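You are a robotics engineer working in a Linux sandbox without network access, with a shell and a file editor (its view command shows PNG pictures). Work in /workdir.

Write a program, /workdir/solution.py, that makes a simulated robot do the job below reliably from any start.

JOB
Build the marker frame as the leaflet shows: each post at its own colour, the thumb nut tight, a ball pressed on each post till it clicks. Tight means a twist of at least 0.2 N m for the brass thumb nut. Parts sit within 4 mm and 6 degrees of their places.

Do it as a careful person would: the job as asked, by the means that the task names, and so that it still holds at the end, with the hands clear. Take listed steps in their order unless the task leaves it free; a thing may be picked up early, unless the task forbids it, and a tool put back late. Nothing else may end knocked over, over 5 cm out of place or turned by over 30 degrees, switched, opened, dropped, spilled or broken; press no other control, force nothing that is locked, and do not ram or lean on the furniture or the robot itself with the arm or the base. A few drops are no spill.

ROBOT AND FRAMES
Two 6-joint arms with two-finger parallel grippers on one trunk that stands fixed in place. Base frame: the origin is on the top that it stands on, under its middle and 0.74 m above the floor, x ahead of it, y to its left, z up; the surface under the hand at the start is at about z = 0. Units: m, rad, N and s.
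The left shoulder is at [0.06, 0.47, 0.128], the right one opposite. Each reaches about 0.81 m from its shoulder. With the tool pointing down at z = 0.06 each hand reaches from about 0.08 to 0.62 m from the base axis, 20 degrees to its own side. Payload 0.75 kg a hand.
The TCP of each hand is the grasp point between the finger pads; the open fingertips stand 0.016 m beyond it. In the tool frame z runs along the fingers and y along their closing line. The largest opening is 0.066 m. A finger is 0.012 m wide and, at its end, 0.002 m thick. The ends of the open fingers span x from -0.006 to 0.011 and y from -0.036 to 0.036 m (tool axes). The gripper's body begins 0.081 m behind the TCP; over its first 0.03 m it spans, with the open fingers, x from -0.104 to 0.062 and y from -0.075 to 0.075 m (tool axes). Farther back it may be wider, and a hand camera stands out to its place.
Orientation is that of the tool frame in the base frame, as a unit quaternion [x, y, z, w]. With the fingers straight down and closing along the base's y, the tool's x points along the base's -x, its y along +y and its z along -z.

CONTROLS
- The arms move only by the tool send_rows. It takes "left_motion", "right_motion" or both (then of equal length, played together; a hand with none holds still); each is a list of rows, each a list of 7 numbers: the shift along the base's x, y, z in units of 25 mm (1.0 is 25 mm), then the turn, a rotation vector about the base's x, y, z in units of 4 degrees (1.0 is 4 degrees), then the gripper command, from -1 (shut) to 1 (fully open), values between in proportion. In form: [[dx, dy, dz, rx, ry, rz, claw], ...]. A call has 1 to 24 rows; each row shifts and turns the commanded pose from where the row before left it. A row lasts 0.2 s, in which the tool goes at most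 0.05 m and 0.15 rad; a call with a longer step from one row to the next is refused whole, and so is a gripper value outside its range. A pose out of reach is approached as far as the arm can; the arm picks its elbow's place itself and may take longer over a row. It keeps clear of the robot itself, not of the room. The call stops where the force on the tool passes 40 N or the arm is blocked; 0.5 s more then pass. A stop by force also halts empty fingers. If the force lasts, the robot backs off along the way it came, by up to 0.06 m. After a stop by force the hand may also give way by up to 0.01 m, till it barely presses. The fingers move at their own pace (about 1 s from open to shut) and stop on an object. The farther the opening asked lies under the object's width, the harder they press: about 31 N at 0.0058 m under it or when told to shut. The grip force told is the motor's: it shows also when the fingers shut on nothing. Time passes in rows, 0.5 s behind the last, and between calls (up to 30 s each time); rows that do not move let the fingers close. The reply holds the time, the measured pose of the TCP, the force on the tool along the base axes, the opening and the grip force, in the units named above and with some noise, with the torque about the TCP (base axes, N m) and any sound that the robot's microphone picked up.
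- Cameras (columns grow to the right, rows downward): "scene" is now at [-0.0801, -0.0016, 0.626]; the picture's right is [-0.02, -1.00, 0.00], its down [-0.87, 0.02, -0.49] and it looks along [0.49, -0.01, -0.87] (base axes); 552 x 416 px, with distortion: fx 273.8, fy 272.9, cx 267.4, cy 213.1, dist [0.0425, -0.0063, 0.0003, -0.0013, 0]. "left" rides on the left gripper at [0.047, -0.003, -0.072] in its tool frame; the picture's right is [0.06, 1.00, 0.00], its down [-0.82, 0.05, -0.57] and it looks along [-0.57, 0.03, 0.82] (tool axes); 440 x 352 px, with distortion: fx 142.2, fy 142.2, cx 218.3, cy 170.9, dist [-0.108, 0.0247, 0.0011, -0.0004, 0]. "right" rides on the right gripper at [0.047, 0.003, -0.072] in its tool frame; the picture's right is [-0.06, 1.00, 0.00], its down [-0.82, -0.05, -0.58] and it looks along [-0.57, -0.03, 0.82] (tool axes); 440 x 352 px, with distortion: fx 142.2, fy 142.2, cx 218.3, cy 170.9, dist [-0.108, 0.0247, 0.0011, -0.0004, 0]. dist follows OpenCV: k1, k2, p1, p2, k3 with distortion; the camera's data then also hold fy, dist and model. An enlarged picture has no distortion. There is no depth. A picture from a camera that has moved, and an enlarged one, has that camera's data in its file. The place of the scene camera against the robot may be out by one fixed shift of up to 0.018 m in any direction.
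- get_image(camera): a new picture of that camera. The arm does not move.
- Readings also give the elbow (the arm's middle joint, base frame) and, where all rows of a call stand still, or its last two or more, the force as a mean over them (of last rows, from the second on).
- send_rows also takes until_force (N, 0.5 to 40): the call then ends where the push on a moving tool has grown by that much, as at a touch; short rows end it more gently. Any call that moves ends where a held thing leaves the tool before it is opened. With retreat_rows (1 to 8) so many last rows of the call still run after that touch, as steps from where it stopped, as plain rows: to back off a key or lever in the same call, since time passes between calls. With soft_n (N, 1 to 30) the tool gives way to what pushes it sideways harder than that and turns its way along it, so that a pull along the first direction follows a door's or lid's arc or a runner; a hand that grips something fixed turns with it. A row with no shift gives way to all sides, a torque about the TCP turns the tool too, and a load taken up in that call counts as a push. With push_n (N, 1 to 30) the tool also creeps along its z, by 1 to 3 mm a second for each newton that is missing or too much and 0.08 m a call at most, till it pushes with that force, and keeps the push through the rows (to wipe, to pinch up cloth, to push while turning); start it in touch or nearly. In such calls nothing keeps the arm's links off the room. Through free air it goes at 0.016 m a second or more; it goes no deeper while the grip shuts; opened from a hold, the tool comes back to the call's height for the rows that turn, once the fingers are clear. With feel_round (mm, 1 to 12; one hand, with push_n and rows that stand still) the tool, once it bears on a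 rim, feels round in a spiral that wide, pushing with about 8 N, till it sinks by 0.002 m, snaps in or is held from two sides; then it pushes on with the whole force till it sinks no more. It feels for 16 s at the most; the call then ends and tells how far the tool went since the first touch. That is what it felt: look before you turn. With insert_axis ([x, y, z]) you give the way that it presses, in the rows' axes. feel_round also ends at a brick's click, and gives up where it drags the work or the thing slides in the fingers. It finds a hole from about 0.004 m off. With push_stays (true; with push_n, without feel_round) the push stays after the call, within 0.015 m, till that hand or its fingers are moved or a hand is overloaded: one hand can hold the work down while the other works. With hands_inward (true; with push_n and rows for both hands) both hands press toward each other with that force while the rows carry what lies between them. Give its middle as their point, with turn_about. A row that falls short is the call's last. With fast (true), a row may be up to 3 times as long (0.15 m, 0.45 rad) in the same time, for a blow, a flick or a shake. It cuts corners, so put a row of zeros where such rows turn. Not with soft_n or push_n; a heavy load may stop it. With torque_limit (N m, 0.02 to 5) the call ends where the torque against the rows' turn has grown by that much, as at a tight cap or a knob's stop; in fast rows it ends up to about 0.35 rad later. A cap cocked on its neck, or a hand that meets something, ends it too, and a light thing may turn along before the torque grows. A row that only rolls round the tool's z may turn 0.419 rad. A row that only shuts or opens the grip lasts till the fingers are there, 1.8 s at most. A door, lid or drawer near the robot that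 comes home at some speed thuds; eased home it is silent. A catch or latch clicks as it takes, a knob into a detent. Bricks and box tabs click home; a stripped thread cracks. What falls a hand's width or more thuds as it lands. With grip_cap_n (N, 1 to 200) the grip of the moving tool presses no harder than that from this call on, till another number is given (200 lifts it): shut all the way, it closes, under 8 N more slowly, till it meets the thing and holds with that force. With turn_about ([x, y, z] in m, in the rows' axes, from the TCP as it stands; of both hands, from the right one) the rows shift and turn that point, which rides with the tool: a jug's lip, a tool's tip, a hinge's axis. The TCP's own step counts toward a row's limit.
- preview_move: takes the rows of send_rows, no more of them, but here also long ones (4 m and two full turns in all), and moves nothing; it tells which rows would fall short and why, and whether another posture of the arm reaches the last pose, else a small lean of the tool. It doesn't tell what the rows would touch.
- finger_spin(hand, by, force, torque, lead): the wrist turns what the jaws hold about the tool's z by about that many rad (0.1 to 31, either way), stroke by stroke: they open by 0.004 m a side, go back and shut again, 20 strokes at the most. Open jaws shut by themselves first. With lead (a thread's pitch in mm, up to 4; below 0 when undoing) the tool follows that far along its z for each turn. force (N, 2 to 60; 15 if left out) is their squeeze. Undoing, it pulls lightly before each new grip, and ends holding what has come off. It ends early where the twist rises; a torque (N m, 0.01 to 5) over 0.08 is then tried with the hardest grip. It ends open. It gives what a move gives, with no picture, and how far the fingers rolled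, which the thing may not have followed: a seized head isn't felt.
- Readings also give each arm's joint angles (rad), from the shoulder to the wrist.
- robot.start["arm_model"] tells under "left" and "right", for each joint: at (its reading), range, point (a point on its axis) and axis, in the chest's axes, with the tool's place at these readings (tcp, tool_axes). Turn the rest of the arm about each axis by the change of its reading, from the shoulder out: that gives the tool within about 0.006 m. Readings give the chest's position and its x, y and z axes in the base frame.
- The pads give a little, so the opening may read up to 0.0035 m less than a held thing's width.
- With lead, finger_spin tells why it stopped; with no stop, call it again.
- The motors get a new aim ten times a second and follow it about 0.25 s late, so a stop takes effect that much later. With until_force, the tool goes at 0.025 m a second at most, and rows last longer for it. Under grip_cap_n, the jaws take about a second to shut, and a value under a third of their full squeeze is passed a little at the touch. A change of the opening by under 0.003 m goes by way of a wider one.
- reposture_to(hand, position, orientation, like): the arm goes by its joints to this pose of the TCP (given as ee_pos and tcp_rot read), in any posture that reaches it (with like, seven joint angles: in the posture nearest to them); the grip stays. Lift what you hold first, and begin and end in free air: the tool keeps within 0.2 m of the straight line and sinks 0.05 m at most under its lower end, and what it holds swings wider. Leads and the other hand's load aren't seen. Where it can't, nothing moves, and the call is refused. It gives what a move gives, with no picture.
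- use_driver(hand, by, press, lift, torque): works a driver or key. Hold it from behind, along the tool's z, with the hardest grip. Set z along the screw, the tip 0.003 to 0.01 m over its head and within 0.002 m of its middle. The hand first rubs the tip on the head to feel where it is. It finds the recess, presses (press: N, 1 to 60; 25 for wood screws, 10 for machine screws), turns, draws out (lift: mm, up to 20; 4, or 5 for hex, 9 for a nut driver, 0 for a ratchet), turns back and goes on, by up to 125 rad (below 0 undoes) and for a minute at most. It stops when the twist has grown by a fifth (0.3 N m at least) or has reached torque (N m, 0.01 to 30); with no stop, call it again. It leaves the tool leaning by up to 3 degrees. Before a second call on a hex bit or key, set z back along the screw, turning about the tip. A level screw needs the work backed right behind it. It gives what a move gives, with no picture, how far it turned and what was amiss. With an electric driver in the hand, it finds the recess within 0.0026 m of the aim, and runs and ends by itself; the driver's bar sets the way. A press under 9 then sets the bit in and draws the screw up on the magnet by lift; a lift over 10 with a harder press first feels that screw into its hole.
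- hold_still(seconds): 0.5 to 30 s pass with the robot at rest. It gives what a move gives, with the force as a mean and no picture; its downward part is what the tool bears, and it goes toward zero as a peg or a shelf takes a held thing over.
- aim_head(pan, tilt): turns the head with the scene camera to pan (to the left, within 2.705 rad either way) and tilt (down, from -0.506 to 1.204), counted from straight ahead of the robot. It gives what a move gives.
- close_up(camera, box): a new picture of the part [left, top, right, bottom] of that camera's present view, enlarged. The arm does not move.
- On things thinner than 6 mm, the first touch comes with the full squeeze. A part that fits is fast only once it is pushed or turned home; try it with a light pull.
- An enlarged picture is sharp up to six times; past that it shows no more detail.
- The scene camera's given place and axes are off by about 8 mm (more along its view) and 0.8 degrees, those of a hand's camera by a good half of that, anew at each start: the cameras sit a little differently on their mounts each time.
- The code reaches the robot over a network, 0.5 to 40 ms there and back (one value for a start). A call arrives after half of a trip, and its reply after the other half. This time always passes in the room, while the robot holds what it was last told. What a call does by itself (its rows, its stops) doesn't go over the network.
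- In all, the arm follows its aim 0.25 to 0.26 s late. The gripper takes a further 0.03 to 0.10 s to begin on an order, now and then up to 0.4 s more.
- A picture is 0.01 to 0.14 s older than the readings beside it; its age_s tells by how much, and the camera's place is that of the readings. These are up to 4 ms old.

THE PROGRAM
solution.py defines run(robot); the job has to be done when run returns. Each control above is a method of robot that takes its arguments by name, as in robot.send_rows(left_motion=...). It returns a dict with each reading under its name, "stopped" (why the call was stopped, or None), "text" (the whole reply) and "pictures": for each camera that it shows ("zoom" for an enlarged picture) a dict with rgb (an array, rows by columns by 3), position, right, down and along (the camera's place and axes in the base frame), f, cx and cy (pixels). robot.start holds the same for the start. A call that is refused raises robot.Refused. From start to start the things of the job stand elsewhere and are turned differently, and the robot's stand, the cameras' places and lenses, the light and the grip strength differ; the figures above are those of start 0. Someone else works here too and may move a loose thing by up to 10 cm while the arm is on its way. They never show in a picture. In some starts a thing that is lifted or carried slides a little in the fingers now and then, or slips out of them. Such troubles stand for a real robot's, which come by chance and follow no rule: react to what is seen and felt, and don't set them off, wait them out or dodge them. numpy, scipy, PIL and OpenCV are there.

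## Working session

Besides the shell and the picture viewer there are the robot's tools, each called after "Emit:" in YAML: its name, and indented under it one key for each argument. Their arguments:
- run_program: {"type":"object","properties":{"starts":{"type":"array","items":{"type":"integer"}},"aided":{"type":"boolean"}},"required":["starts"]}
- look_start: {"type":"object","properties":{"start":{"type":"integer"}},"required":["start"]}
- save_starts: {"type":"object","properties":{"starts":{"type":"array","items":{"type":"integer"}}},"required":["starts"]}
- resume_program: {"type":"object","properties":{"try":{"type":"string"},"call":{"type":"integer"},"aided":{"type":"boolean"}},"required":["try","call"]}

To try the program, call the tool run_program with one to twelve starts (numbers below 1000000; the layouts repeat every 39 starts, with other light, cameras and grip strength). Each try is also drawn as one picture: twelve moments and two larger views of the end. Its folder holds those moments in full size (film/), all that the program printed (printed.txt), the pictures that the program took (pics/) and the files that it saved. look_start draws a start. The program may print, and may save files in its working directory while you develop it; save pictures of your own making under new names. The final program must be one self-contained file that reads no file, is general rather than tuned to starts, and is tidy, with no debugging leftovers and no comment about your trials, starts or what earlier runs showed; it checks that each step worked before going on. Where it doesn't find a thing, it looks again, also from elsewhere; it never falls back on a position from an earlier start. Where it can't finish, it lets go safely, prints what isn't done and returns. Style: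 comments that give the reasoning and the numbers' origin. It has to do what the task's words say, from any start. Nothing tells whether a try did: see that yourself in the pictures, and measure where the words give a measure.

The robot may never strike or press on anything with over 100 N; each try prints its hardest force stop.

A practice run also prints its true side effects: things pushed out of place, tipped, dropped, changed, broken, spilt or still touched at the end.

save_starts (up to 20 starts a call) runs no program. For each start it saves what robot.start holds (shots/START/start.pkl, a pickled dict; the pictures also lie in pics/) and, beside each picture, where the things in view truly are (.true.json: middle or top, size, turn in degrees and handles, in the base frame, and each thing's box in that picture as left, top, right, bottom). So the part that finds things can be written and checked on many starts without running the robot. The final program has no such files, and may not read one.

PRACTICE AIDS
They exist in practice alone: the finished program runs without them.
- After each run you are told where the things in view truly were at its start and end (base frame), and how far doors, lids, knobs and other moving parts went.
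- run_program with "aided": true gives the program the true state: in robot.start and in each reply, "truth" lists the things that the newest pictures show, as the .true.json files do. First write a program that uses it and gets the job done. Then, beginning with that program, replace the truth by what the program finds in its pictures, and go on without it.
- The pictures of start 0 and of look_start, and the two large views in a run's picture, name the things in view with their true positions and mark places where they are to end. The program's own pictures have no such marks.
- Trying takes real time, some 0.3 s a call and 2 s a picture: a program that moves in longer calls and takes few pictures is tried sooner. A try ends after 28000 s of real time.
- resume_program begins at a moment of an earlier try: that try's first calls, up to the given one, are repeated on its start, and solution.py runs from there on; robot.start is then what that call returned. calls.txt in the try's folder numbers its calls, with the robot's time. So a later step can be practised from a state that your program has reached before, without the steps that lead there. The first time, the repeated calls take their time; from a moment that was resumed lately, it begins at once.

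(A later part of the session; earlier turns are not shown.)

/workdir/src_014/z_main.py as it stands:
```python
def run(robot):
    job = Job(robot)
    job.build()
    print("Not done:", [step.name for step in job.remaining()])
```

```bash
cd /workdir && cat src/g_survey.py src/z_main.py dev/hook.py dev/tail_run.py dev/mk.sh
```

```text
# ---------------------------------------------------------- finding the things

SHARP = 1000  # focal length of the head's panorama: about 0.7 mm a pixel on the table
UPRIGHT = 0.1  # parts mostly stand upright: another way must fit better by this share


def within_reach(points):
    return (np.abs(points[..., 0] - 0.24) < 0.33) & (np.abs(points[..., 1]) < 0.72)


class Head:
    def __init__(self, robot):
        self.robot, self.gains = robot, 1.0

    def aim(self, pan):
        self.robot.aim_head(pan=pan, tilt=1.13)  # sees from the mast's foot to past the arms' reach
        self.picture = self.robot.get_image(camera="scene")["pictures"]["scene"]
        self.camera = View(self.picture)

    def tiles(self):
        size = self.camera.size
        pixels = np.mgrid[0:size[0]:60j, 0:size[1]:60j].reshape(2, -1).T
        pixels = pixels[within_reach(self.camera.at_height(pixels, 0))]
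        low, span = pixels.min(0), np.ptp(pixels, axis=0)
        counts = np.int32(span / size * SHARP / self.camera.focal + 0.7)
        for cell in np.ndindex(*counts):
            corners = low + (cell + np.array([[0], [1]])) * span / counts
            if np.all((pixels > corners[0]) & (pixels < corners[1]), axis=1).any():
                box = np.clip(corners + [[-4], [4]], 0, size).astype(int).ravel().tolist()
                yield self.robot.close_up(camera="scene", box=box)["pictures"]["zoom"]

    def look(self):
        """The table in one sharp picture, pieced together from close-ups."""
        zoom = SHARP / self.camera.focal[0]
        size, middle = np.int32(self.camera.size * zoom), self.camera.middle * zoom
        rgb = np.zeros((size[1], size[0], 3), np.uint8)
        for tile in self.tiles():
            scale = SHARP / tile["f"]
            shift = middle - 0.5 - scale * (np.array([tile["cx"], tile["cy"]]) - 0.5)
            cv2.warpAffine(np.uint8(tile["rgb"]), np.c_[scale * np.eye(2), shift], tuple(size), rgb,
                           cv2.INTER_LINEAR, cv2.BORDER_TRANSPARENT)
        view = View({**self.picture, "rgb": rgb, "f": SHARP, "fy": SHARP, "cx": middle[0],
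                     "cy": middle[1], "dist": np.zeros(5)}, self.gains)
        view.frame = self.camera.frame
        return view


def white_balance(view, plate):
    """The gains under which the plate's white arrow has no colour cast."""
    arrow = apply(plate.frame, cloud((-68, -46), (-4, 4), (14.6, 14.6), 2))
    white = np.median(view.sample(view.project(arrow)), axis=0)
    return np.clip(white.mean() / (white + 1e-3), 0.85, 1.15)


def silhouette(view, things, but=()):
    """The pixels that the things cover, but for some solids, with 3 mm to spare."""
    mask = np.zeros(view.rgb.shape[:2], np.uint8)
    for thing in things:
        for solid in thing.solids:
            if solid not in but:
                hull = cv2.convexHull(np.int32(view.project(apply(thing.frame, solid.corners))))
                cv2.fillConvexPoly(mask, hull, 1)
                cv2.polylines(mask, [hull], True, 1, int(6 * MM / view.pixel_size(thing.place)) + 1)
    return mask > 0


def opened(mask, radius, regrown=None):
    """What is left of a mask where a disc of that radius fits into it."""
    core = cv2.distanceTransform(np.uint8(mask), cv2.DIST_L2, 5) > radius
    return cv2.distanceTransform(np.uint8(~core), cv2.DIST_L2, 5) <= (regrown or radius)


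def blobs(mask, least):
    """The pixels of each patch of a mask with at least so many, largest first."""
    count, labels, stats, _ = cv2.connectedComponentsWithStats(np.uint8(mask))
    for label in sorted(range(1, count), key=lambda label: -stats[label, 4]):
        x, y, width, height, area = stats[label]
        if area >= least:
            yield np.argwhere(labels[y:y + height, x:x + width] == label)[:, ::-1] + [x, y]


def rests(kind):
    """A part in all the ways that it can rest at the origin, upright first."""
    return [part(kind, pose(turn=rot(EZ * yaw) @ rot(EY * angle * DEG))).resting(np.zeros(3))
            for angle in RESTS[kind]
            for yaw in (YAWS[::1 if kind in POST_LENGTHS else 2] if angle % 180 else [0])]


def least_support(thing):
    """The share of its outline that has to show; a ball's shaded side melts into the mat."""
    return 0.4 if thing.kind == "ball" else 0.55


class Survey:
    """One view of the table from above, sorted by colour."""

    def __init__(self, view):
        self.view = view
        self.per_mm = MM / view.pixel_size(view.at_height(view.middle, 0))
        self.cells = view.project(Relief.ground())
        # The mat is the commonest colour; shadows change its brightness but not its tint.
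        seen = view.inside(self.cells) & within_reach(Relief.ground())
        mat = np.median(view.sample(self.cells)[seen], axis=0)
        self.light = view.rgb.mean(2) / mat.mean()
        tint = view.rgb / (self.light[..., None] + 1e-3)
        alike = (norm(tint - mat) < 0.65 * norm(mat - mat.mean())) & (self.light > 0.25)
        _, labels, stats, _ = cv2.connectedComponentsWithStats(np.uint8(alike), connectivity=4)
        self.mat = alike & (stats[labels, 4] > (50 * self.per_mm) ** 2)

    def mask(self, colour):
        mask = (likeness(colour, self.view.rgb) > 0.4) & ~self.mat
        if colour == "grey":  # half a ball's width sorts out rims, pins and blurred edges
            return opened(mask & (self.light > 0.6), 5 * self.per_mm)
        return opened(mask, 1.2 * self.per_mm)

    def blobs(self, mask, least=60):
        """Patches of at least so many square mm; the smallest, a short post, shows 200."""
        return [blob for blob in blobs(mask, least * self.per_mm ** 2)
                if within_reach(self.view.at_height(blob.mean(0), 0.02))]

    def by_marks(self, thing, known, reach, doubt):
        """Finds the plate or the bar, from red and yellow patches as far apart as its own."""
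        red, yellow = (next(solid.centre for solid in thing.solids if solid.colour == paint)
                       for paint in ("red", "yellow"))
        spots = [[self.view.at_height(blob.mean(0), red[2]) for blob in
                  self.blobs(self.mask(paint) & ~silhouette(self.view, known[:1]))]
                 for paint in ("red", "yellow")]
        guesses = []
        for a, b in itertools.product(*spots):
            if abs(norm(a - b) - norm(red - yellow)) < reach * MM:
                yaw = np.arctan2(*(a - b)[1::-1]) - np.arctan2(*(red - yellow)[1::-1])
                guesses += [thing.at(pose((a + b - turn @ (red + yellow)) / 2, turn))
                            for turn in (rot(EZ * (yaw + off * DEG)) for off in (-5, 0, 5))]
        if guesses:
            fit = locate([self.view], guesses, reach, 3, doubt, known)
            fit = Fit([self.view], fit.thing, doubt, known)
            if fit.support > 0.5:
                return fit.thing
        return None

    def boards(self):
        """The wooden rack (0.18 m long) and tray (0.21 m) that the parts come on."""
        ground = Relief.ground() + EZ * (RACK_TOP + TRAY_TOP) / 2 * MM
        hue, saturation, value = cv2.split(
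            cv2.cvtColor(self.view.sample(self.view.project(ground)), cv2.COLOR_RGB2HSV))
        wood = (np.abs(hue - 40) < 18) & (np.abs(saturation - 0.3) < 0.17) & within_reach(ground)
        wood &= value > 0.85 * np.median(value[within_reach(ground)])
        wood = ~opened(~opened(wood, 1.5), 4)  # closes the gaps that the posts cut
        for cells in blobs(wood, 0.015 / Relief.CELL ** 2):
            middle, size, angle = cv2.minAreaRect(np.float32(cells[:, ::-1]))
            x, y = np.array(size) * Relief.CELL / MM / 2
            if max(x, y) < 120:
                kind, top = ("rack", RACK_TOP) if max(x, y) < 98 else ("tray", TRAY_TOP)
                place = np.r_[np.array(middle) * Relief.CELL + Relief.CORNER, 0]
                yield Thing(kind, [box("wood", (-x, x), (-y, y), (0, top))],
                            pose(place, rot(EZ * angle * DEG)))

    def strange(self, known):
        return ~self.mat & ~silhouette(self.view, known)

    def clutter(self, known):
        """Heights for whatever else is there. Nothing is taken to be steeper than the
        leaflet on its stand, which rises 3 mm for each mm that it covers."""
        strange = cv2.remap(np.uint8(self.strange(known)), np.float32(self.cells), None,
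                            cv2.INTER_NEAREST, borderValue=1)
        depth = cv2.distanceTransform(np.uint8(opened(strange, 3)), cv2.DIST_L2, 5) * Relief.CELL
        return np.minimum(3 * depth, 0.3)

    def parts(self, known, floors):
        """The small parts that account for patches of their colours which nothing known does."""
        # The leaflet and the furniture have such patches too, but well within something bulky.
        found, bulky = [], opened(self.strange(known), 20 * self.per_mm, 36 * self.per_mm)
        for colour, kinds in (("red", ["red"]), ("blue", ["blue"]), ("green", ["level"]),
                              ("brass", ["yellow", "nut"]), ("grey", ["ball"])):
            mask = self.mask(colour)
            mask &= ~silhouette(self.view, known + found, but=[floor.solids[0] for floor in floors])
            least = 220 if colour == "grey" else 60  # grey is common: half a ball has to show
            patches = self.blobs(mask, least)
            while patches:
                patch = patches.pop(0)
                if bulky[patch[:, 1], patch[:, 0]].mean() > 0.9:
                    continue
                fit = self.explain(patch, kinds, floors, known + found)
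                rest = np.zeros_like(mask)
                rest[patch[:, 1], patch[:, 0]] = True
                rest &= ~silhouette(self.view, [fit.thing])
                if fit.support > least_support(fit.thing) and rest.sum() < 0.65 * len(patch):
                    found.append(fit.thing)
                    patches = self.blobs(rest, least) + patches
        return found

    def explain(self, blob, kinds, floors, known):
        """The best fit to a patch among all the ways that those kinds of part can rest."""
        reach, fits = min(0.6 * norm(blob - blob.mean(0)).max() / self.per_mm + 2, 30), []
        for kind in kinds:
            guesses = [self.grounded(thing, blob.mean(0), floors) for thing in rests(kind)]
            if kind in POST_LENGTHS:
                # In one view, a post in the rack looks like one that lies pointing away.
                fit = locate([self.view], guesses[:1], reach, 2, doubts(2, 1, 2, 1), known)
                if fit.support > least_support(fit.thing) and fit.thing.place[2] > 2 * MM:
                    return fit
            fits.append(locate([self.view], guesses, reach, 2, doubts(2, 1, 3, 6), known, favour=UPRIGHT))
        return max(fits, key=lambda fit: fit.merit)

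    def grounded(self, thing, pixel, floors):
        """The thing with its middle on a pixel's ray, resting on the highest floor that is there."""
        middle = apply(thing.frame, thing.solids[0].centre)
        for floor in sorted(floors, key=lambda floor: -floor.top):
            racked = floor.kind == "rack" and thing.kind in POST_LENGTHS and not tilt(thing.frame)
            spot = self.view.at_height(pixel, floor.top - racked * RACK_HOLES * MM + middle[2])
            if floor.hit(spot + EZ, -EZ[None])[0] < np.inf:
                return thing.at(shifted(thing.frame, spot - middle))
        return thing.at(shifted(thing.frame, self.view.at_height(pixel, middle[2]) - middle))


class Table:
    """All that is known of the things on the table."""

    def __init__(self, body):
        self.body, self.plate, self.built, self.skew = body, None, [], 0.0
        self.boards, self.loose = [], []
        self.clutter = np.zeros(Relief.SHAPE, np.float32)

    def seat(self, step):
        """A part's pose on the plate. The bar has some play, and takes along all that is on it."""
        return pose(turn=rot(EZ * self.skew * (step.seat[2] >= HEAD_TOP * MM))) @ pose(step.seat)

    def site(self, but=None):
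        """The plate with all that is built on it, as one thing."""
        added = [Placed(solid, self.seat(step))
                 for step in self.built if step is not but for solid in SOLIDS[step.kind]]
        return Thing("plate", SOLIDS["plate"] + added, self.plate)

    def seated(self, step, proud=0.0):
        return part(step.kind, self.plate @ self.seat(step) @ pose(EZ * proud))

    def take_back(self, step):
        self.built = [other for other in self.built if other is not step]
        self.skew *= step.kind != "bar"

    def things(self, but=None):
        site = [] if self.plate is None else [self.site()]
        return [thing for thing in site + self.boards + self.loose + self.body if thing is not but]

    def relief(self, but=None):
        return Relief(self.things(but), self.clutter)

    def update(self, view):
        """Takes in the head's view: checks what was known, and finds what was not."""
        survey, doubt = Survey(view), doubts(3, 0.5, 0.2, 2)
        fit = Fit([view], self.site().at(flat(self.plate)), doubt)
        site = fit.thing if fit.support > 0.5 else survey.by_marks(fit.thing, [], 42, doubt)
        if not site:
            raise Setback("the plate is not to be seen")
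        self.plate, self.boards = flat(site.frame), list(survey.boards())
        self.loose = [thing for thing in self.loose if
                      locate([view], [thing], 4, 2, doubts(1.5, 1, 2, 2), self.things(thing)).support
                      > least_support(thing)]
        self.discover(survey)
        self.clutter = survey.clutter(self.things())

    def discover(self, survey):
        if not any(known.kind == "bar" for known in self.loose + self.built):
            bar = survey.by_marks(part("bar", pose()), self.things(), 24, doubts(4, 8, 6, 3))
            self.loose += [bar] if bar else []
        deck = Thing("deck", SOLIDS["plate"][:1], self.plate)
        self.loose += survey.parts(self.things(), [deck, *self.boards])


def run(robot):
    job = Job(robot)
    try:
        job.build()
    finally:
        job.wind_up()
import pickle,time,sys,traceback
np.set_printoptions(precision=1,suppress=True,linewidth=200)
U=doubts(1,1,1,1)
NAMES={'bubble level':'level','long red post':'red','marker ball':'ball','brass thumb nut':'nut','cross bar':'bar','medium blue post':'blue','short yellow post':'yellow','marker plate':'plate'}
LOG=open('log.txt','w'); ST={'t':0,'n':0,'calls':0,'depth':0,'truth':None}
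def log(*a): print('%4.0f #%d'%(ST['t'],ST['calls']),' '*ST['depth'],*a,file=LOG,flush=True)
def draw(view,things,others=(),scale=2):
    im=cv2.resize(np.uint8(np.clip(view.rgb[:,:,::-1],0,255)),None,fx=scale,fy=scale,interpolation=cv2.INTER_CUBIC)
    for t in things:
        o=Outline(view,t,[x for x in [*things,*others] if x is not t])
        if not len(o.points): continue
        o.search(4); off,w=o.match(np.zeros(len(o.points)),1.0)
        for p,a,b in zip(o.pixels,off,w):
            cv2.circle(im,tuple(np.int32(np.round(((p+.5)*scale-.5)*16))),16,(0,255,0) if b>.08 and abs(a)<1.2 else (255,0,255),-1,cv2.LINE_AA,4)
    return im
def save(tag,im):
    ST['n']+=1; cv2.imwrite('o%03d_%s.jpg'%(ST['n'],tag),im); return 'o%03d'%ST['n']
def brief(t): return '%s%s t%.0f'%(t.kind,np.int32(np.round(t.place*1000)),tilt(t.frame)/DEG)
def plain(x):
    if isinstance(x,(list,tuple)): return [plain(y) for y in x]
    if isinstance(x,(View,Thing,Cylinder,Sphere,Prism,Placed)): return {'__':type(x).__name__,**{k:(cv2.imencode('.png',np.uint8(np.clip(v+.5,0,255)))[1] if k=='rgb' else plain(v)) for k,v in vars(x).items()}}
    return x
def note(fit,views,guess,others,who,args=None):
    if who in ('take','check_hold','confirm','inspect') and args: pickle.dump(plain(args),open('o%03d_%s.pkl'%(ST['n']+1,who),'wb'))
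    if who in ('take','check_hold','sight_seat','confirm','sight_plate','find_mount','inspect','measure_skew'):
        log(who,brief(fit.thing),'sup %.2f n %d'%(fit.support,fit.count),gap(guess.frame,guess.toward(fit.thing.frame).frame if guess.kind not in('plate','fingers') else fit.thing.frame)/U,save(who,np.hstack([draw(v,[fit.thing],others,1.5) for v in views])))
_Fit,_locate=Fit,locate
def Fit(views,guess,doubt,others=()):
    f=_Fit(views,guess,doubt,others); who=sys._getframe(1).f_code.co_name
    if who=='check_hold': log('same sup %.2f n %d'%(f.support,f.count))
    elif who not in('sight_seat','sight_plate'): note(f,views,guess,others,who)
    return f
def locate(views,guesses,reach,step,doubt,others=(),**k):
    f=_locate(views,guesses,reach,step,doubt,others,**k); note(f,views,guesses[0],others,sys._getframe(1).f_code.co_name,[views,guesses,reach,step,doubt,others,list(k.items())]); return f
class Spy:
    def __init__(s,r): s.r=r; s.start=r.start; s.Refused=r.Refused
    def __getattr__(s,n):
        def f(**k):
            r=getattr(s.r,n)(**k); ST['calls']+=1; ST['t']=r.get('time',ST['t']); ST['truth']=r.get('truth',ST['truth']); ST['last']=r if 'left_ee_pos' in r else ST.get('last'); ST['grip']=max(r.get('left_grasp_force',0),r.get('right_grasp_force',0)) or ST.get('grip')
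            extra=[l for l in r['text'].split('\n') if l.startswith(('heard','stopped','felt','feel'))]
            opt={a:b for a,b in k.items() if not a.endswith('motion') and a!='insert_axis'}
            if n=='send_rows' and (extra or opt):
                h='left' if 'left_motion' in k else 'right'; log(opt,'F',r[h+'_ft_force'],'T',r[h+'_wrist_torque'],'w',r[h+'_gripper_width'],extra)
            elif extra: log(n,extra)
            return r
        return f
def wrap(cls,name,after=None,before=None):
    g=getattr(cls,name)
    def f(self,*a,**k):
        if before: before(self,*a)
        r=g(self,*a,**k)
        if after: after(self,r,*a)
        return r
    setattr(cls,name,f)
def _upd(t,r,view):
    log('survey',' '.join(brief(x) for x in t.things()[:-3]))
    im=draw(view,t.things()[:-3],(),1); m=np.argwhere(im.any(2)); im=im[m[:,0].min():m[:,0].max()]; log(save('survey',im))
wrap(Table,'update',_upd)
def snapshot(j,*a):
    t=j.table; idx=lambda s:[i for i,x in enumerate(j.steps) if x is s][0]
    pickle.dump(dict(start={k:v for k,v in ST['start'].items() if k not in('pictures','truth','text')},cam={s:{k:v for k,v in p.items() if k!='rgb'} for s,p in [*ST['start']['pictures'].items(),('head',j.head.picture)]},head=(j.head.camera.frame,j.head.gains),plate=t.plate,built=[idx(s) for s in t.built],loose=[(x.kind,x.frame) for x in t.loose],tight=j.tight,skew=t.skew,
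      boards=[(b.kind,b.solids[0].corners,b.frame) for b in t.boards],clutter=np.uint8(t.clutter*500),
      arms=[{**{k:v for k,v in vars(a).items() if k not in('robot','camera','held')},'held':a.held and (a.held.kind,a.held.frame)} for a in j.arms]),open('s%04d.pkl'%ST['calls'],'wb'))
wrap(Job,'advance',None,snapshot)
wrap(Job,'plan',lambda j,m,step:log('PLAN',step.name,m.arm.side,'cost %.1f'%m.cost,brief(m.thing),'lean %.0f'%(np.arctan2(-m.held.axis[0],-m.held.axis[2])/DEG),'via '+brief(m.thing.at(m.rest)) if m.rest is not None else ''))
for _n in('press_home','start_thread'): wrap(Job,_n,lambda j,r,arm,step,*a:log('home',r,gap(arm.load.toward(j.table.seated(step).frame).frame,arm.load.frame)/U),lambda j,arm,step,*a:log('mouth',gap(arm.load.toward(j.table.seated(step).frame).frame,arm.load.frame)/U,arm.upthrust))
wrap(Job,'measure_skew',lambda j,r,*a:log('skew %.1f'%(j.table.skew/DEG)))
wrap(Job,'take',lambda j,r,m:log('held w %.1f'%(m.arm.width*1000),ST.get('grip'),gap(m.held.frame,m.held.toward(m.arm.held.frame).frame)/U))
_calibrate=calibrate
def calibrate(*a):
    r=_calibrate(*a); log('cal',r[1]*1000); return r
wrap(Job,'calibrate',lambda j,r:[log(a.side,a.offsets/DEG,gap(a.told_mount,a.mount)/U,a.gains*100) for a in j.arms])
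def run(robot):
    ST['start']=robot.start
    job=resume(robot) if 'SNAP' in globals() else Job(Spy(robot))
    try:
        try: job.build()
        finally: job.wind_up()
    except Exception: log(traceback.format_exc()); print(traceback.format_exc()[-300:])
#!/bin/bash
# usage: mk.sh [tail files]  -> concatenates src into solution.py
cd /workdir
cat src/[a-y]*.py ${@:-src/z_main.py} > solution.py
python3 -c "import ast;ast.parse(open('/workdir/solution.py').read())"
```

```bash
cd /workdir && cat src/h_job.py
```

```text
# -------------------------------------------------------------------- the job

HOVER = 20 * MM  # the height from which a hand takes its first close look
STROKE = 2.7  # the wrist rolls between this angle either way, 0.4 rad short of its limits
# Twists in N m: that the nut is down (it runs at 0.03), the most that it is given, and the one
# that it has to bear afterwards. The pads skid at about 0.01 for each newton of grip.
SNUG, FIRM, TIGHT = 0.12, 0.35, 0.22
# Where each attempt at a seat aims, in mm along the tool's x and y. A part enters from about
# 1.5 mm off, and the camera judges x worst, since it looks partly along it.
AIMS = [(0, 0), (0, 0), (1.5, 0), (-1.5, 0), (0, 1.2), (0, -1.2)]
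TRIES = 8  # for each step


class Job:
    def __init__(self, robot):
        self.arms = [Arm(robot, side) for side in ("left", "right")]
        self.head, self.pan = Head(robot), robot.start["head pan, tilt"][0]
        self.table = Table(robot_body([arm.shoulder for arm in self.arms]))
        self.steps = leaflet()
        self.bar, self.nut = (step for step in self.steps if step.kind in ("bar", "nut"))
        self.troubles = Setback, robot.Refused
        self.calibrated = self.tight = False
        self.shots = {arm: [finger_shot(arm)] for arm in self.arms}
        self.failed = []  # tool poses of grasps that went wrong

    # Getting one's bearings.

    def park(self):
        relief = self.table.relief()
        for arm in self.arms:
            if not arm.held and arm.jaws < arm.width - 2 * MM:  # shut on what it did not mean to take
                self.release(arm)
            park(arm, relief)

    def face_plate(self, pans):
        """Turns the head till it sees the plate, and returns the plate's pose in its camera."""
        for pan in pans:
            self.head.aim(pan)
            view = self.head.look()
            site = Survey(view).by_marks(self.table.site(), [], 30, doubts(4, 12, 2, 2))
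            if site:
                self.head.gains = self.head.gains * white_balance(view, site)
                return inv(view.frame) @ site.frame
        raise Setback("the plate is not to be seen")

    def calibrate(self):
        """Brings both arms and all three cameras into one frame, with the plate as the gauge."""
        seen = self.face_plate([self.pan, self.pan + 0.6, self.pan - 0.6])
        table, camera = self.table, self.head.camera
        table.plate = guess = flat(camera.frame @ seen)
        camera.frame = table.plate @ inv(seen)
        table.loose = []
        table.update(self.head.look())
        relief, sightings, mounts = table.relief(), [], {}
        for arm in self.arms:
            arm.offsets, arm.mount = np.zeros(6), arm.told_mount
            mounts[arm] = arm.mount
            for tool in viewpoints(arm, table.plate[:3, 3] + 30 * MM * EZ):
                travel(arm, tool, relief)
                if sighting := self.sight_plate(arm):
                    sightings.append(sighting)
                    table.plate, _ = calibrate(sightings, mounts, guess)
                self.shots[arm].append(finger_shot(arm))
            park(arm, relief)
            mounts[arm] = find_mount(arm, self.shots[arm] + [finger_shot(arm)])
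        table.plate, misses = calibrate(sightings, mounts, guess) if sightings else (guess, [])
        agreed = [sighting[0] for sighting, miss in zip(sightings, misses) if miss < 3 * MM]
        camera.frame, table.loose = table.plate @ inv(seen), []
        unmoved = Fit([self.head.look()], table.site(), doubts(0.3, 0.3, 0.1, 0.1)).support > 0.5
        if not unmoved or min(map(agreed.count, self.arms)) < 3:
            raise Setback("the cameras disagree on where the plate is")
        self.calibrated = True

    def sight_plate(self, arm):
        """A sighting for calibrate(); the arm may yet be off by several degrees."""
        site = self.table.site()
        views = arm.look(site.bounds(20))
        guesses = [site.at(nudged(site.frame, doubts(0, depth, 0, spin)))
                   for depth in (0, -20, 20) for spin in (0, -4, 4)]
        fit = locate(views, guesses, 56, 4, doubts(4, 12, 3, 3))
        fit = Fit(views, fit.thing, doubts(4, 8, 3, 3))
        if fit.support < 0.55:
            return None
        arm.gains = arm.gains * white_balance(views[0], fit.thing) ** 0.5
        return arm, arm.joints, inv(views[0].frame) @ fit.thing.frame

    def survey(self):
        """Looks the table over. A part that has left its seat has to be put there again."""
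        table, view = self.table, self.head.look()
        table.update(view)
        for step in list(table.built):
            spare = (sum(thing.kind == step.kind for thing in table.loose)
                     - sum(other.kind == step.kind for other in self.remaining()))
            if spare > 0:
                fit = Fit([view], table.seated(step), doubts(1, 1, 1, 1), [table.site(but=step)])
                if fit.support < 0.2 and -np.inf < fit.merit < -10 and step is not self.nut:
                    table.take_back(step)

    def search(self, kind):
        """Looks from above with the hands' cameras, for what the head cannot see."""
        table, relief = self.table, self.table.relief()
        for arm in self.arms:
            for reach, turn in itertools.product((0.28, 0.42), (0.2, -0.35, -0.8, -1.1)):
                waist = turn * np.sign(arm.shoulder[1])
                spot = arm.shoulder * [1, 1, 0] + reach * heading(waist)
                tool = pointing_down(spot + 0.24 * EZ, waist, -30 * DEG)  # the camera looks down
                if strain(arm, tool) + relief.crowding(apply(tool, hand_cloud(WIDE))) < np.inf:
                    arm.jaws = WIDE
                    travel(arm, tool, relief)
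                    table.discover(Survey(*arm.look(spot + CUBE * [0.15, 0.15, 0])))
                    if any(thing.kind == kind for thing in table.loose):
                        return park(arm, relief)
            park(arm, relief)
        raise Setback(f"no {kind} is to be found")

    # Handling a part.

    def plan(self, step):
        table = self.table
        if not any(thing.kind == step.kind for thing in table.loose):
            self.search(step.kind)
        planners = {thing: Planner(self.arms, table.relief(but=thing), self.failed)
                    for thing in table.loose if thing.kind == step.kind}
        best = NO_MOVE
        for stops in range(4):
            if best.cost > (REGRASP + 4) * stops:
                for thing, planner in planners.items():
                    best = cheapest([best, planner.route(thing, table.seated(step).frame, stops, best.cost)])
        if not best.arm:
            raise Setback(f"no {step.kind} lies so that a hand can bring it to its place")
        return best

    def take(self, move):
        arm, thing, table = move.arm, move.thing, self.table
        width, others = GRIPS[thing.kind].width * MM, table.things(but=thing)
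        grasp = thing.frame @ inv(move.held.frame)
        arm.jaws = width + JAW_ROOM
        depth = thing.top - apply(grasp, hand_cloud(arm.jaws))[:, 2].min()
        self.failed.append(grasp)
        travel(arm, shifted(grasp, EZ * (depth + HOVER)), table.relief())

        table.loose.remove(thing)
        under = apply(thing.frame, thing.solids[0].centre) * [1, 1, 0] + thing.corners[:, 2].min() * EZ
        guesses = [thing] + [other.resting(under) for other in rests(thing.kind)] * (thing.kind != "bar")
        views = arm.look(thing.bounds(18))
        fit = locate(views, guesses[:1] if thing.kind in POST_LENGTHS and not tilt(thing.frame) > 1 else guesses,
                     14, 2, doubts(2, 3, 3, 3), others, favour=UPRIGHT)
        if fit.support < least_support(thing):
            raise Setback(f"the {thing.kind} is not where it was seen")
        table.loose.append(fit.thing)
        if norm(swing(thing.axis, fit.thing.axis)) > 12 * DEG:
            self.failed.pop()
            raise Setback(f"the {thing.kind} lies otherwise than it seemed from afar")

        def grasp():
            return thing.toward(fit.thing.frame).frame @ inv(move.held.frame)
        arm.home_in(shifted(grasp(), EZ * max(depth - 30 * MM, 8 * MM)), 1.5)
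        fit = Fit(arm.look(fit.thing.bounds(12)) + views, fit.thing, doubts(2, 2, 2, 2), others)
        if fit.support < least_support(thing):
            raise Setback(f"the {thing.kind} has moved")
        arm.home_in(grasp(), 1)
        held = fit.thing.at(inv(arm.tool) @ fit.thing.frame)
        arm.grip(0)
        table.loose.pop()
        if abs(arm.width + 1.5 * MM - width) > 3.5 * MM:  # the pads give by up to 3.5 mm
            raise Setback(f"the fingers shut to {arm.width / MM:.0f} mm, which is not the {thing.kind}")
        arm.held = centred(held)
        arm.glide(shifted(arm.tool, EZ * 28 * MM), pace=6)
        self.check_hold(arm, arm.look(arm.load.bounds(10)), 0)
        self.failed.pop()

    def check_hold(self, arm, views, caution):
        """Sees whether the part has slid between the pads, or swung about them.

        Edges behind it can pass for its own, so a change counts only if it
        fits better by the share `caution`.
        """
        tool, load = arm.tool, arm.load
        guesses = [load.at(turned(load.frame, tool[:3, 1] * angle * DEG, apply(tool, PAD)))
                   for angle in sorted(range(-30, 31, 5), key=abs)]
        same = Fit(views, load, doubts(0.1, 0.1, 0.2, 0.2))
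        fit = locate(views, guesses, 7.5, 1.5, doubts(1, 1, 3, 2), axes=tool[:3, ::2].T, favour=0.05)
        if fit.support > 0.5 and fit.merit > same.merit + caution * same.count:
            arm.held = load.at(inv(tool) @ fit.thing.frame)
        elif same.support < 0.35:
            raise Setback(f"the {load.kind} is not to be made out in the fingers")

    def release(self, arm, least=0.0):
        arm.held = None
        arm.grip(max(arm.width, least) + JAW_ROOM)
        arm.glide(raised(arm, arm.tool, arm.tool[2, 3] + 25 * MM), pace=6)

    def set_down(self, arm, rest):
        """Leaves the held part on the table, turned as `rest` has it."""
        def tool():
            return arm.load.toward(rest).frame @ inv(arm.held.frame)
        travel(arm, shifted(rest, EZ * HOVER) @ inv(arm.held.frame), self.table.relief())
        self.check_hold(arm, arm.look(arm.load.bounds(10)), 0.1)
        sunk = min(apply(tool(), hand_cloud(arm.width))[:, 2].min() - MM, 0)
        arm.home_in(shifted(tool(), EZ * (0.5 * MM - sunk)), 1.2, pace=4)
        self.table.loose.append(settled(arm.load))
        self.release(arm)

    def put_aside(self, arm):
        """Sets down a part that is held badly, to take it up anew."""
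        relief = self.table.relief()
        spots = Planner([arm], relief, []).spots
        angles = (*steady_tilts(arm.held.kind), np.pi / DEG - tilt(arm.held.frame) / DEG)
        for angle in angles:
            move = cheapest((setting_down(Move(0, arm, None, arm.held), angle, spot, relief)
                             for spot in spots), NO_MOVE)
            if move.cost < np.inf:
                return self.set_down(arm, move.rest)
        raise Setback(f"there is no room to set the {arm.held.kind} down")

    # Building.

    def sight_seat(self, arm, step, caution=0.25):
        """Measures the plate, and the held part, from where the hand is now."""
        table, site = self.table, self.table.site(but=step)
        mouth = table.seated(step, step.depth).place
        thing = arm.load if arm.held else table.seated(step)
        views = arm.look(site.bounds(), np.vstack([mouth + CUBE * 22 * MM, thing.bounds(8)]))
        if arm.held:
            self.check_hold(arm, views[1:], caution)
            thing = arm.load
        fit = locate(views, [site], 8, 2, doubts(2, 2, 1, 1), [thing])
        if fit.support < 0.45:
            raise Setback("the plate is not where it was seen")
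        table.plate = fit.thing.frame
        if self.bar in table.built and step is not self.bar:
            self.measure_skew(views, [thing])
            table.plate = Fit(views, table.site(but=step), doubts(1, 1, 0.5, 0.5), [thing]).thing.frame
        return views

    def measure_skew(self, views, others):
        table = self.table
        fit = Fit(views, table.seated(self.bar), doubts(0.4, 0.4, 0.2, 2),
                  [table.site(but=self.bar), *others])
        if fit.support > 0.4:
            table.skew = rotvec(inv(table.plate) @ fit.thing.frame)[2]

    def seat(self, arm, step):
        """Puts the held part in its place and lets go of it."""
        table, relief = self.table, self.table.relief()
        _, goal = placement(arm, arm.held, table.seated(step).frame, relief)
        goal = goal @ inv(arm.held.frame)
        # The first look is from above all that is built, in case the plate has been moved.
        height = max(step.depth, table.site().top - step.seat[2]) + HOVER
        travel(arm, raised(arm, goal, goal[2, 3] + height), relief)
        arm.heard = ""
        try:
            if not any(self.insert(arm, step, attempt) for attempt in range(len(AIMS))):
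                raise Setback(f"the {step.kind} does not go in")
        except Setback:
            if arm.held and self.proud(arm, step) > step.depth - 2 * MM:
                raise
            # Lost over its seat, or partly in it and not to be torn out: see how it sits.
        self.release(arm)
        if step.kind == "ball" and "snap" not in arm.heard:
            table.loose.append(table.seated(step))
            raise Setback("the ball has not clicked")
        table.built.append(step)
        if step.kind != "ball":
            self.confirm(arm, step)

    def proud(self, arm, step):
        return (arm.load.place - self.table.seated(step).place)[2]

    def over_seat(self, arm, step, height):
        """The tool's pose with the held part at a height over its seat."""
        return arm.load.toward(self.table.seated(step, height).frame).frame @ inv(arm.held.frame)

    def insert(self, arm, step, attempt):
        """One attempt at lining the held part up and driving it home; if in vain, backs out."""
        if step is self.nut:
            arm.roll(-STROKE)
        self.sight_seat(arm, step, 0.05 if attempt else 0.2)
        arm.home_in(self.over_seat(arm, step, step.depth + 6 * MM), 1.5)
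        self.sight_seat(arm, step)
        aside = arm.tool[:3, :2] @ AIMS[attempt] * [MM, MM, 0]
        arm.home_in(shifted(self.over_seat(arm, step, step.depth + 2 * MM), aside), 0.8)
        arm.glide(shifted(self.over_seat(arm, step, step.depth - 3 * MM), aside), pace=2)
        if self.start_thread(arm, step) if step is self.nut else self.press_home(arm, step):
            return True
        arm.glide(self.over_seat(arm, step, step.depth + 12 * MM), pace=5)
        return False

    def press_home(self, arm, step):
        """Posts, bar and level slide in under 8 N, and a ball mostly clicks by then."""
        arm.press(8, rows=10)
        if step.kind in ("level", "bar"):  # feeling round would swing the others in the fingers
            if self.proud(arm, step) > 2 * MM:
                arm.press(9, feel_round=3)
        elif 2 * MM < self.proud(arm, step) < step.depth - 3 * MM:
            arm.press(10, rows=10)
        for force in (14, 20):
            if step.kind == "ball" and "snap" not in arm.heard and self.proud(arm, step) < 4 * MM:
                arm.press(force)
        sunk = self.proud(arm, step) < 2 * MM
        arm.press(1, rows=10)  # lets the arm's springs relax, or it would drop on opening
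        return "snap" in arm.heard if step.kind == "ball" else sunk

    def start_thread(self, arm, step):
        arm.glide(self.over_seat(arm, step, (THREAD - 2) * MM), pace=2)
        arm.roll(STROKE, torque_limit=SNUG)
        return self.proud(arm, step) < (THREAD + 2) * MM

    def confirm(self, arm, step):
        """Checks that a part is in its seat, or the nut on its thread; returns how proud it is."""
        table, slack = self.table, 2 + THREAD * (step is self.nut)
        views = self.sight_seat(arm, step)
        if step is self.bar:
            self.measure_skew(views, [])
        seated = table.seated(step)
        fit = locate(views[1:], [seated], step.depth / MM, 1, doubts(1, 1.5, 1.5, 1),
                     [table.site(but=step)], axes=[EZ])
        off = fit.thing.place - seated.place
        if (fit.support < 0.4 or norm(off[:2]) > 3 * MM or off[2] > slack * MM
                or tilt(fit.thing.frame) > 6 * DEG
                or step is self.bar and abs(table.skew) > 2 * DEG):  # 3.3 mm at its far socket
            table.take_back(step)
            table.loose.append(fit.thing)
            raise Setback(f"the {step.kind} does not sit right")
        return off[2]

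    def tighten(self):
        """Runs the nut down stroke by stroke with the wrist, then twists it home."""
        arm = min(self.arms, key=lambda arm: strain(arm, self.pinch(arm, 0, 0)))
        arm.jaws = GRIPS["nut"].width * MM + JAW_ROOM
        travel(arm, self.pinch(arm, 0, 35 * MM), self.table.relief())
        for _ in range(12):  # the thread is 6 turns long, and a stroke 0.86 of one
            if self.stroke(arm, -STROKE, STROKE, SNUG) and (
                    self.stroke(arm, 0, 0.79, FIRM) or self.stroke(arm, 0, 0.7, TIGHT, pace=0.04)):
                break
        else:
            raise Setback("the nut does not come tight")
        if self.confirm(arm, self.nut) > 2 * MM:
            raise Setback("the nut binds before it is down")
        self.tight = True

    def pinch(self, arm, roll, proud):
        """The tool's pose around the nut, with the last joint at an angle."""
        nut = self.table.seated(self.nut, proud).frame
        joints = arm.inverse(nut @ pointing_down(EZ * (10 * MM + PAD), 0))
        return arm.forward(np.r_[joints[:5], roll + arm.offsets[5]])

    def stroke(self, arm, start, end, torque, pace=0.4):
        """Turns the nut between two angles of the wrist; tells whether it bore that torque.

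        The wrist winds back above the nut, since a fingertip would drag the bar round.
        """
        arm.roll(start)
        proud = np.clip(self.confirm(arm, self.nut), 0, THREAD * MM)
        # A long stroke needs the nut on the wrist's axis, a hard one in the middle of the pads.
        arm.home_in(self.pinch(arm, start, proud) @ pose(-EX * PAD * (torque > SNUG)), 1)
        arm.grip(0)
        if arm.width < 20 * MM:
            raise Setback("the fingers miss the nut")
        arm.glide(shifted(arm.tool, -EZ * MM))  # the arm creeps on the way that it last went
        stopped = arm.roll(end, pace, torque_limit=torque)
        self.release(arm, GRIPS["nut"].width * MM)
        return "torque" in str(stopped)

    # The course of the job.

    def remaining(self):
        return [step for step in self.steps if step not in self.table.built]

    def undone(self):
        return [step.name for step in self.remaining()] + ["tightening the nut"] * (not self.tight)

    def advance(self, setbacks):
        """Does the next thing that there is to do, after so many setbacks at it."""
        table = self.table
        for thing in table.loose[:]:  # a nut on the thread cannot be picked up again
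            if thing.kind == "nut" and norm(thing.place - table.seated(self.nut, 3 * MM).place) < 5 * MM:
                table.loose.remove(thing)
                table.built.append(self.nut)
        if table.built[-1:] == [self.nut] and not self.tight and setbacks < TRIES / 2:
            return self.tighten()
        step = self.remaining()[0]
        arm = next((arm for arm in self.arms if arm.held), None)
        if arm and (setbacks % 2 == 0 or arm.held.kind != step.kind):
            return self.put_aside(arm)
        if not arm:
            if setbacks % 3 == 2:  # the head may be mistaken, so the hands look for themselves
                table.loose = [thing for thing in table.loose if thing.kind != step.kind]
            move = self.plan(step)
            self.take(move)
            if move.rest is not None:
                return self.set_down(move.arm, move.rest)
            arm = move.arm
        cost, _ = placement(arm, arm.held, table.seated(step).frame, table.relief())
        if cost + awkwardness(arm.held) == np.inf:
            return self.put_aside(arm)
        return self.seat(arm, step)

    def build(self):
        setbacks = collections.Counter()
        for _ in range(120):  # a smooth run takes about 20 rounds
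            stage = self.calibrated, len(self.table.built), self.tight
            try:
                self.park()
                if not self.calibrated:
                    self.calibrate()
                self.survey()
                if not self.remaining():
                    return
                self.advance(setbacks[stage])
            except self.troubles as why:
                print(f"Setback: {why}")
                setbacks[stage] += 1
                if setbacks[stage] >= TRIES:
                    return

    def wind_up(self):
        """Sets down what a hand still holds, clears the hands and reports."""
        for _ in range(3):
            try:
                for arm in self.arms:
                    if arm.held:
                        self.put_aside(arm)
                self.park()
                break
            except self.troubles as why:
                print(f"Setback: {why}")
        print("Not done: " + "; ".join(self.undone()) if self.undone() else "The marker frame is built.")
```

```bash
cd /workdir/runs && for s in 39 41 48 51 53 58 60 63 65 69 71 72; do echo "== $s"; cat 024_start$s/printed.txt | sort | uniq -c | sort -rn | cut -c1-200 | head -8; tail -n 1 024_start$s/log.txt | cut -c1-100; done; ls 024_start39 | head -20
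```

```text
== 39
      6 Setback: no nut is to be found
      2 Setback: row 1 steps farther than a row can; nothing moved
      1 Not done: thumb nut; red post at (96, 0) mm on the bar; yellow post at (-58, 0) mm on the bar; ball on the red post at (96, 0) mm on the bar; ball on the yellow post at (-58, 0) mm on the bar;
1037 #936  o127
== 41
     10 Setback: row 1 steps farther than a row can; nothing moved
      1 Setback: the level is not to be made out in the fingers
      1 Setback: the ball lies otherwise than it seemed from afar
      1 Not done: ball on the yellow post at (-58, 0) mm on the bar
1246 #1034  take ball[108  27  16] t0 sup 0.92 n 73 [ -2.2   0.1   4.  -72.    0.   -0. ] o203
== 48
     11 Setback: the ball is not to be made out in the fingers
      1 Not done: ball on the red post at (-75, 48) mm on the plate; ball on the blue post at (0, 48) mm on the plate; ball on the yellow post at (75, -48) mm on the plate; ball on the blue post at (-
 518 #511  check_hold ball[409 299  37] t24 sup 0.34 n 27 [  6.8  -2.3   2.6  -6.5 -24.1  -0.1] o087
== 51
      1 The marker frame is built.
      1 Setback: the ball lies otherwise than it seemed from afar
1166 #1143  o208
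== 53
      4 Setback: the bar is not to be made out in the fingers
      1 The marker frame is built.
      1 Setback: the red has moved
1531 #1448  o242
== 58
     11 Setback: 1.003030303030303 is not a number from -1 to 1
      1 Not done: bubble level; red post at (-75, 48) mm on the plate; blue post at (0, 48) mm on the plate; yellow post at (75, -48) mm on the plate; blue post at (-75, -48) mm on the plate; ball on 
== 60
      1 The marker frame is built.
      1 Setback: the nut is not where it was seen
1223 #1176  o206
== 63
      1 The marker frame is built.
      1 Setback: the yellow has moved
      1 Setback: the ball lies otherwise than it seemed from afar
1105 #995  o204
== 65
      1 The marker frame is built.
      1 Setback: the ball is not where it was seen
1110 #1066  o202
== 69
      1 The marker frame is built.
      1 Setback: the red has moved
      1 Setback: the ball lies otherwise than it seemed from afar
1265 #1142  o205
== 71
      1 The marker frame is built.
      1 Setback: the level is not to be made out in the fingers
1188 #1061  o206
== 72
      1 The marker frame is built.
1095 #999  o192
calls.txt
film
film.png
log.txt
o001_survey.jpg
o002_sight_plate.jpg
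o003_sight_plate.jpg
o004_sight_plate.jpg
o005_sight_plate.jpg
o006_find_mount.jpg
o007_sight_plate.jpg
o008_sight_plate.jpg
o009_sight_plate.jpg
o010_sight_plate.jpg
o011_find_mount.jpg
o012_survey.jpg
o013_take.jpg
o013_take.pkl
o014_take.jpg
o015_check_hold.jpg
```

```bash
cd /workdir/runs && grep -n -B3 -A45 "PLAN thumb" 024_start39/log.txt | cut -c1-260 | head -90
```

```text
220- 674 #622  confirm bar[308  35  85] t1 sup 0.56 n 55 [-0.3  0.   1.   0.5  0.2 -0. ] o104
221- 686 #637  survey plate[307  35   0] t0 tray[ 270 -230    0] t0 rack[231 245   0] t0 red[283 234   4] t1 nut[ 241 -373    0] t1 yellow[170 295   4] t1 ball[ 222 -298   28] t1 ball[ 134 -226   12] t72 ball[ 439 -623   13] t72
222- 686 #637  o105
223: 686 #637  PLAN thumb nut right cost 5.7 nut[ 241 -373    0] t1 lean 1 
224- 700 #642  take nut[ 240 -373   -1] t0 sup 0.95 n 89 [-1.   0.2 -0.5 -1.  -0.6 -0. ] o106
225- 704 #647  take nut[ 240 -373   -1] t1 sup 0.95 n 206 [ 0.1 -0.3 -0.6  0.1  0.3  0. ] o107
226- 708 #652  same sup 0.83 n 104
227- 708 #652  check_hold nut[ 238 -374   24] t3 sup 0.86 n 108 [ 0.  -0.3  0.2  0.2  1.6  0. ] o108
228- 708 #652  held w 24.9 32.4 [-0.7 -0.1  0.7  1.3  1.4 -0. ]
229- 720 #661  same sup 0.85 n 103
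230- 720 #661  check_hold nut[301  29 162] t2 sup 0.91 n 109 [-0.3  0.1 -0.3 -1.   0.6 -0. ] o109
231- 720 #661  sight_seat plate[308  37   0] t0 sup 0.76 n 482 [0.9 1.8 0.4 0.1 0.5 0. ] o110
232- 720 #661  measure_skew bar[308  37  84] t1 sup 0.31 n 32 [-0.6 -0.  -0.2  0.   0.1 -0. ] o111
233- 720 #661  skew 0.8
234- 728 #670  same sup 0.78 n 101
235- 728 #670  check_hold nut[306  30 108] t2 sup 0.83 n 106 [-0.7 -0.1 -0.5 -0.8  1.  -0. ] o112
236- 728 #670  sight_seat plate[308  36   0] t0 sup 0.84 n 499 [-0.1 -0.7 -0.1  0.1 -0.1  0.1] o113
237- 728 #670  measure_skew bar[309  36  85] t0 sup 0.76 n 118 [ 0.2 -0.1  0.3  0.  -0.   0.1] o114
238- 728 #670  skew 0.8
239- 733 #677  mouth [-0.4 -0.7 11.4  0.1  0.1 -0. ] 1.5
240- 736 #679  {'torque_limit': 0.12} F [0.4, -0.7, -0.8] T [-0.15, 0.1, 0.04] w 0.0249 []
241- 736 #679  home False [-0.3 -3.3 13.8 -4.3 -0.5  0. ]
242- 741 #693  survey plate[307  35   0] t0 tray[ 270 -230    0] t0 rack[231 245   0] t0 red[283 234   4] t1 yellow[170 295   4] t1 ball[ 222 -298   28] t1 ball[ 134 -226   12] t72
243- 741 #693  o115
244- 751 #699  same sup 0.82 n 98
245- 751 #699  check_hold nut[304  29 150] t4 sup 0.87 n 103 [ 0.  -0.1  0.2 -0.3 -1.2 -0.1] o116
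246- 751 #699  sight_seat plate[309  37   0] t0 sup 0.77 n 600 [ 1.1  2.2  0.4  0.2  0.4 -0.1] o117
247- 751 #699  measure_skew bar[309  37  84] t1 sup 0.51 n 66 [-0.5 -0.1 -0.4  0.   0.1 -0.3] o118
248- 751 #699  skew 0.6
249- 758 #708  same sup 0.79 n 100
250- 758 #708  check_hold nut[305  29 117] t1 sup 0.81 n 101 [-0.3 -0.3 -0.1 -0.9 -0.4 -0. ] o119
251- 758 #708  sight_seat plate[308  36   0] t0 sup 0.75 n 511 [-0.1 -1.3 -0.1  0.1 -0.   0.1] o120
252- 758 #708  measure_skew bar[308  35  84] t0 sup 0.56 n 66 [-0.6  0.  -0.1  0.   0.1 -0.1] o121
253- 758 #708  skew 0.5
254- 764 #715  mouth [-0.8 -0.8  7.9  0.3  0.  -0. ] 3.8
255- 767 #717  {'torque_limit': 0.12} F [-0.2, 0.2, 1.5] T [0.52, -0.13, -0.01] w 0.0251 []
256- 767 #717  home True [-0.3  0.7  5.1 -2.5 -2.2  0. ]
257- 785 #735  survey plate[323 -16   0] t0 tray[ 270 -230    0] t0 rack[231 245   0] t0 red[283 234   4] t1 yellow[170 295   4] t1 ball[ 222 -298   28] t1 ball[ 134 -226   12] t72
258- 785 #735  o122
259- 837 #776  survey plate[323 -16   0] t0 tray[ 270 -230    0] t0 rack[231 245   0] t0 red[283 234   4] t1 yellow[170 295   4] t1 ball[ 222 -298   28] t1 ball[ 134 -226   12] t72
260- 837 #776  o123
261- 886 #816  survey plate[323 -16   0] t0 tray[ 270 -230    0] t0 rack[231 245   0] t0 red[283 234   4] t1 yellow[170 295   4] t1 ball[ 222 -298   28] t1 ball[ 134 -226   12] t72
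262- 886 #816  o124
263- 936 #856  survey plate[323 -16   0] t0 tray[ 270 -230    0] t0 rack[231 245   0] t0 red[283 234   4] t1 yellow[170 295   4] t1 ball[ 222 -298   28] t1 ball[ 134 -226   12] t72
264- 936 #856  o125
265- 987 #896  survey plate[323 -16   0] t0 tray[ 270 -230    0] t0 rack[231 245   0] t0 red[283 234   4] t1 yellow[170 295   4] t1 ball[ 222 -298   28] t1 ball[ 134 -226   12] t72
266- 987 #896  o126
267-1037 #936  survey plate[323 -16   0] t0 tray[ 270 -230    0] t0 rack[231 245   0] t0 red[283 234   4] t1 yellow[170 295   4] t1 ball[ 222 -298   28] t1 ball[ 134 -226   12] t72 ball[ 439 -623   13] t72
268-1037 #936  o127
```

```bash
cd /workdir/runs && sed -n '660,725p' 024_start39/calls.txt | cut -c1-330
```

```text
660 720.0 s close_up
661 720.1 s close_up
662 722.3 s send_rows
663 723.2 s send_rows
664 723.9 s send_rows
665 724.7 s send_rows
666 725.5 s send_rows
667 726.5 s send_rows
668 727.5 s hold_still
669 727.6 s close_up
670 727.6 s close_up
671 728.7 s send_rows
672 729.6 s send_rows
673 730.5 s send_rows
674 731.2 s send_rows
675 731.9 s send_rows
676 732.7 s send_rows
677 733.4 s send_rows
678 734.7 s send_rows
679 735.9 s send_rows
680 740.3 s send_rows
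681 741.0 s send_rows
682 741.0 s close_up
683 741.1 s close_up
684 741.1 s close_up
685 741.1 s close_up
686 741.2 s close_up
687 741.2 s close_up
688 741.2 s close_up
689 741.3 s close_up
690 741.3 s close_up
691 741.4 s close_up
692 741.4 s close_up
693 741.5 s close_up
694 746.9 s send_rows
695 747.8 s send_rows
696 749.9 s send_rows
697 751.0 s hold_still
698 751.0 s close_up
699 751.0 s close_up
700 752.8 s send_rows
701 753.7 s send_rows
702 754.6 s send_rows
703 755.4 s send_rows
704 756.3 s send_rows
705 757.1 s send_rows
706 758.2 s hold_still
707 758.2 s close_up
708 758.2 s close_up
709 759.4 s send_rows
710 760.2 s send_rows
711 760.9 s send_rows
712 761.6 s send_rows
713 762.4 s send_rows
714 763.1 s send_rows
715 764.2 s send_rows
716 765.4 s send_rows
717 766.9 s send_rows
718 767.8 s send_rows
719 768.7 s send_rows
720 774.0 s send_rows
721 774.9 s send_rows
722 780.3 s send_rows
723 784.6 s send_rows
724 784.6 s close_up
725 784.7 s close_up
```

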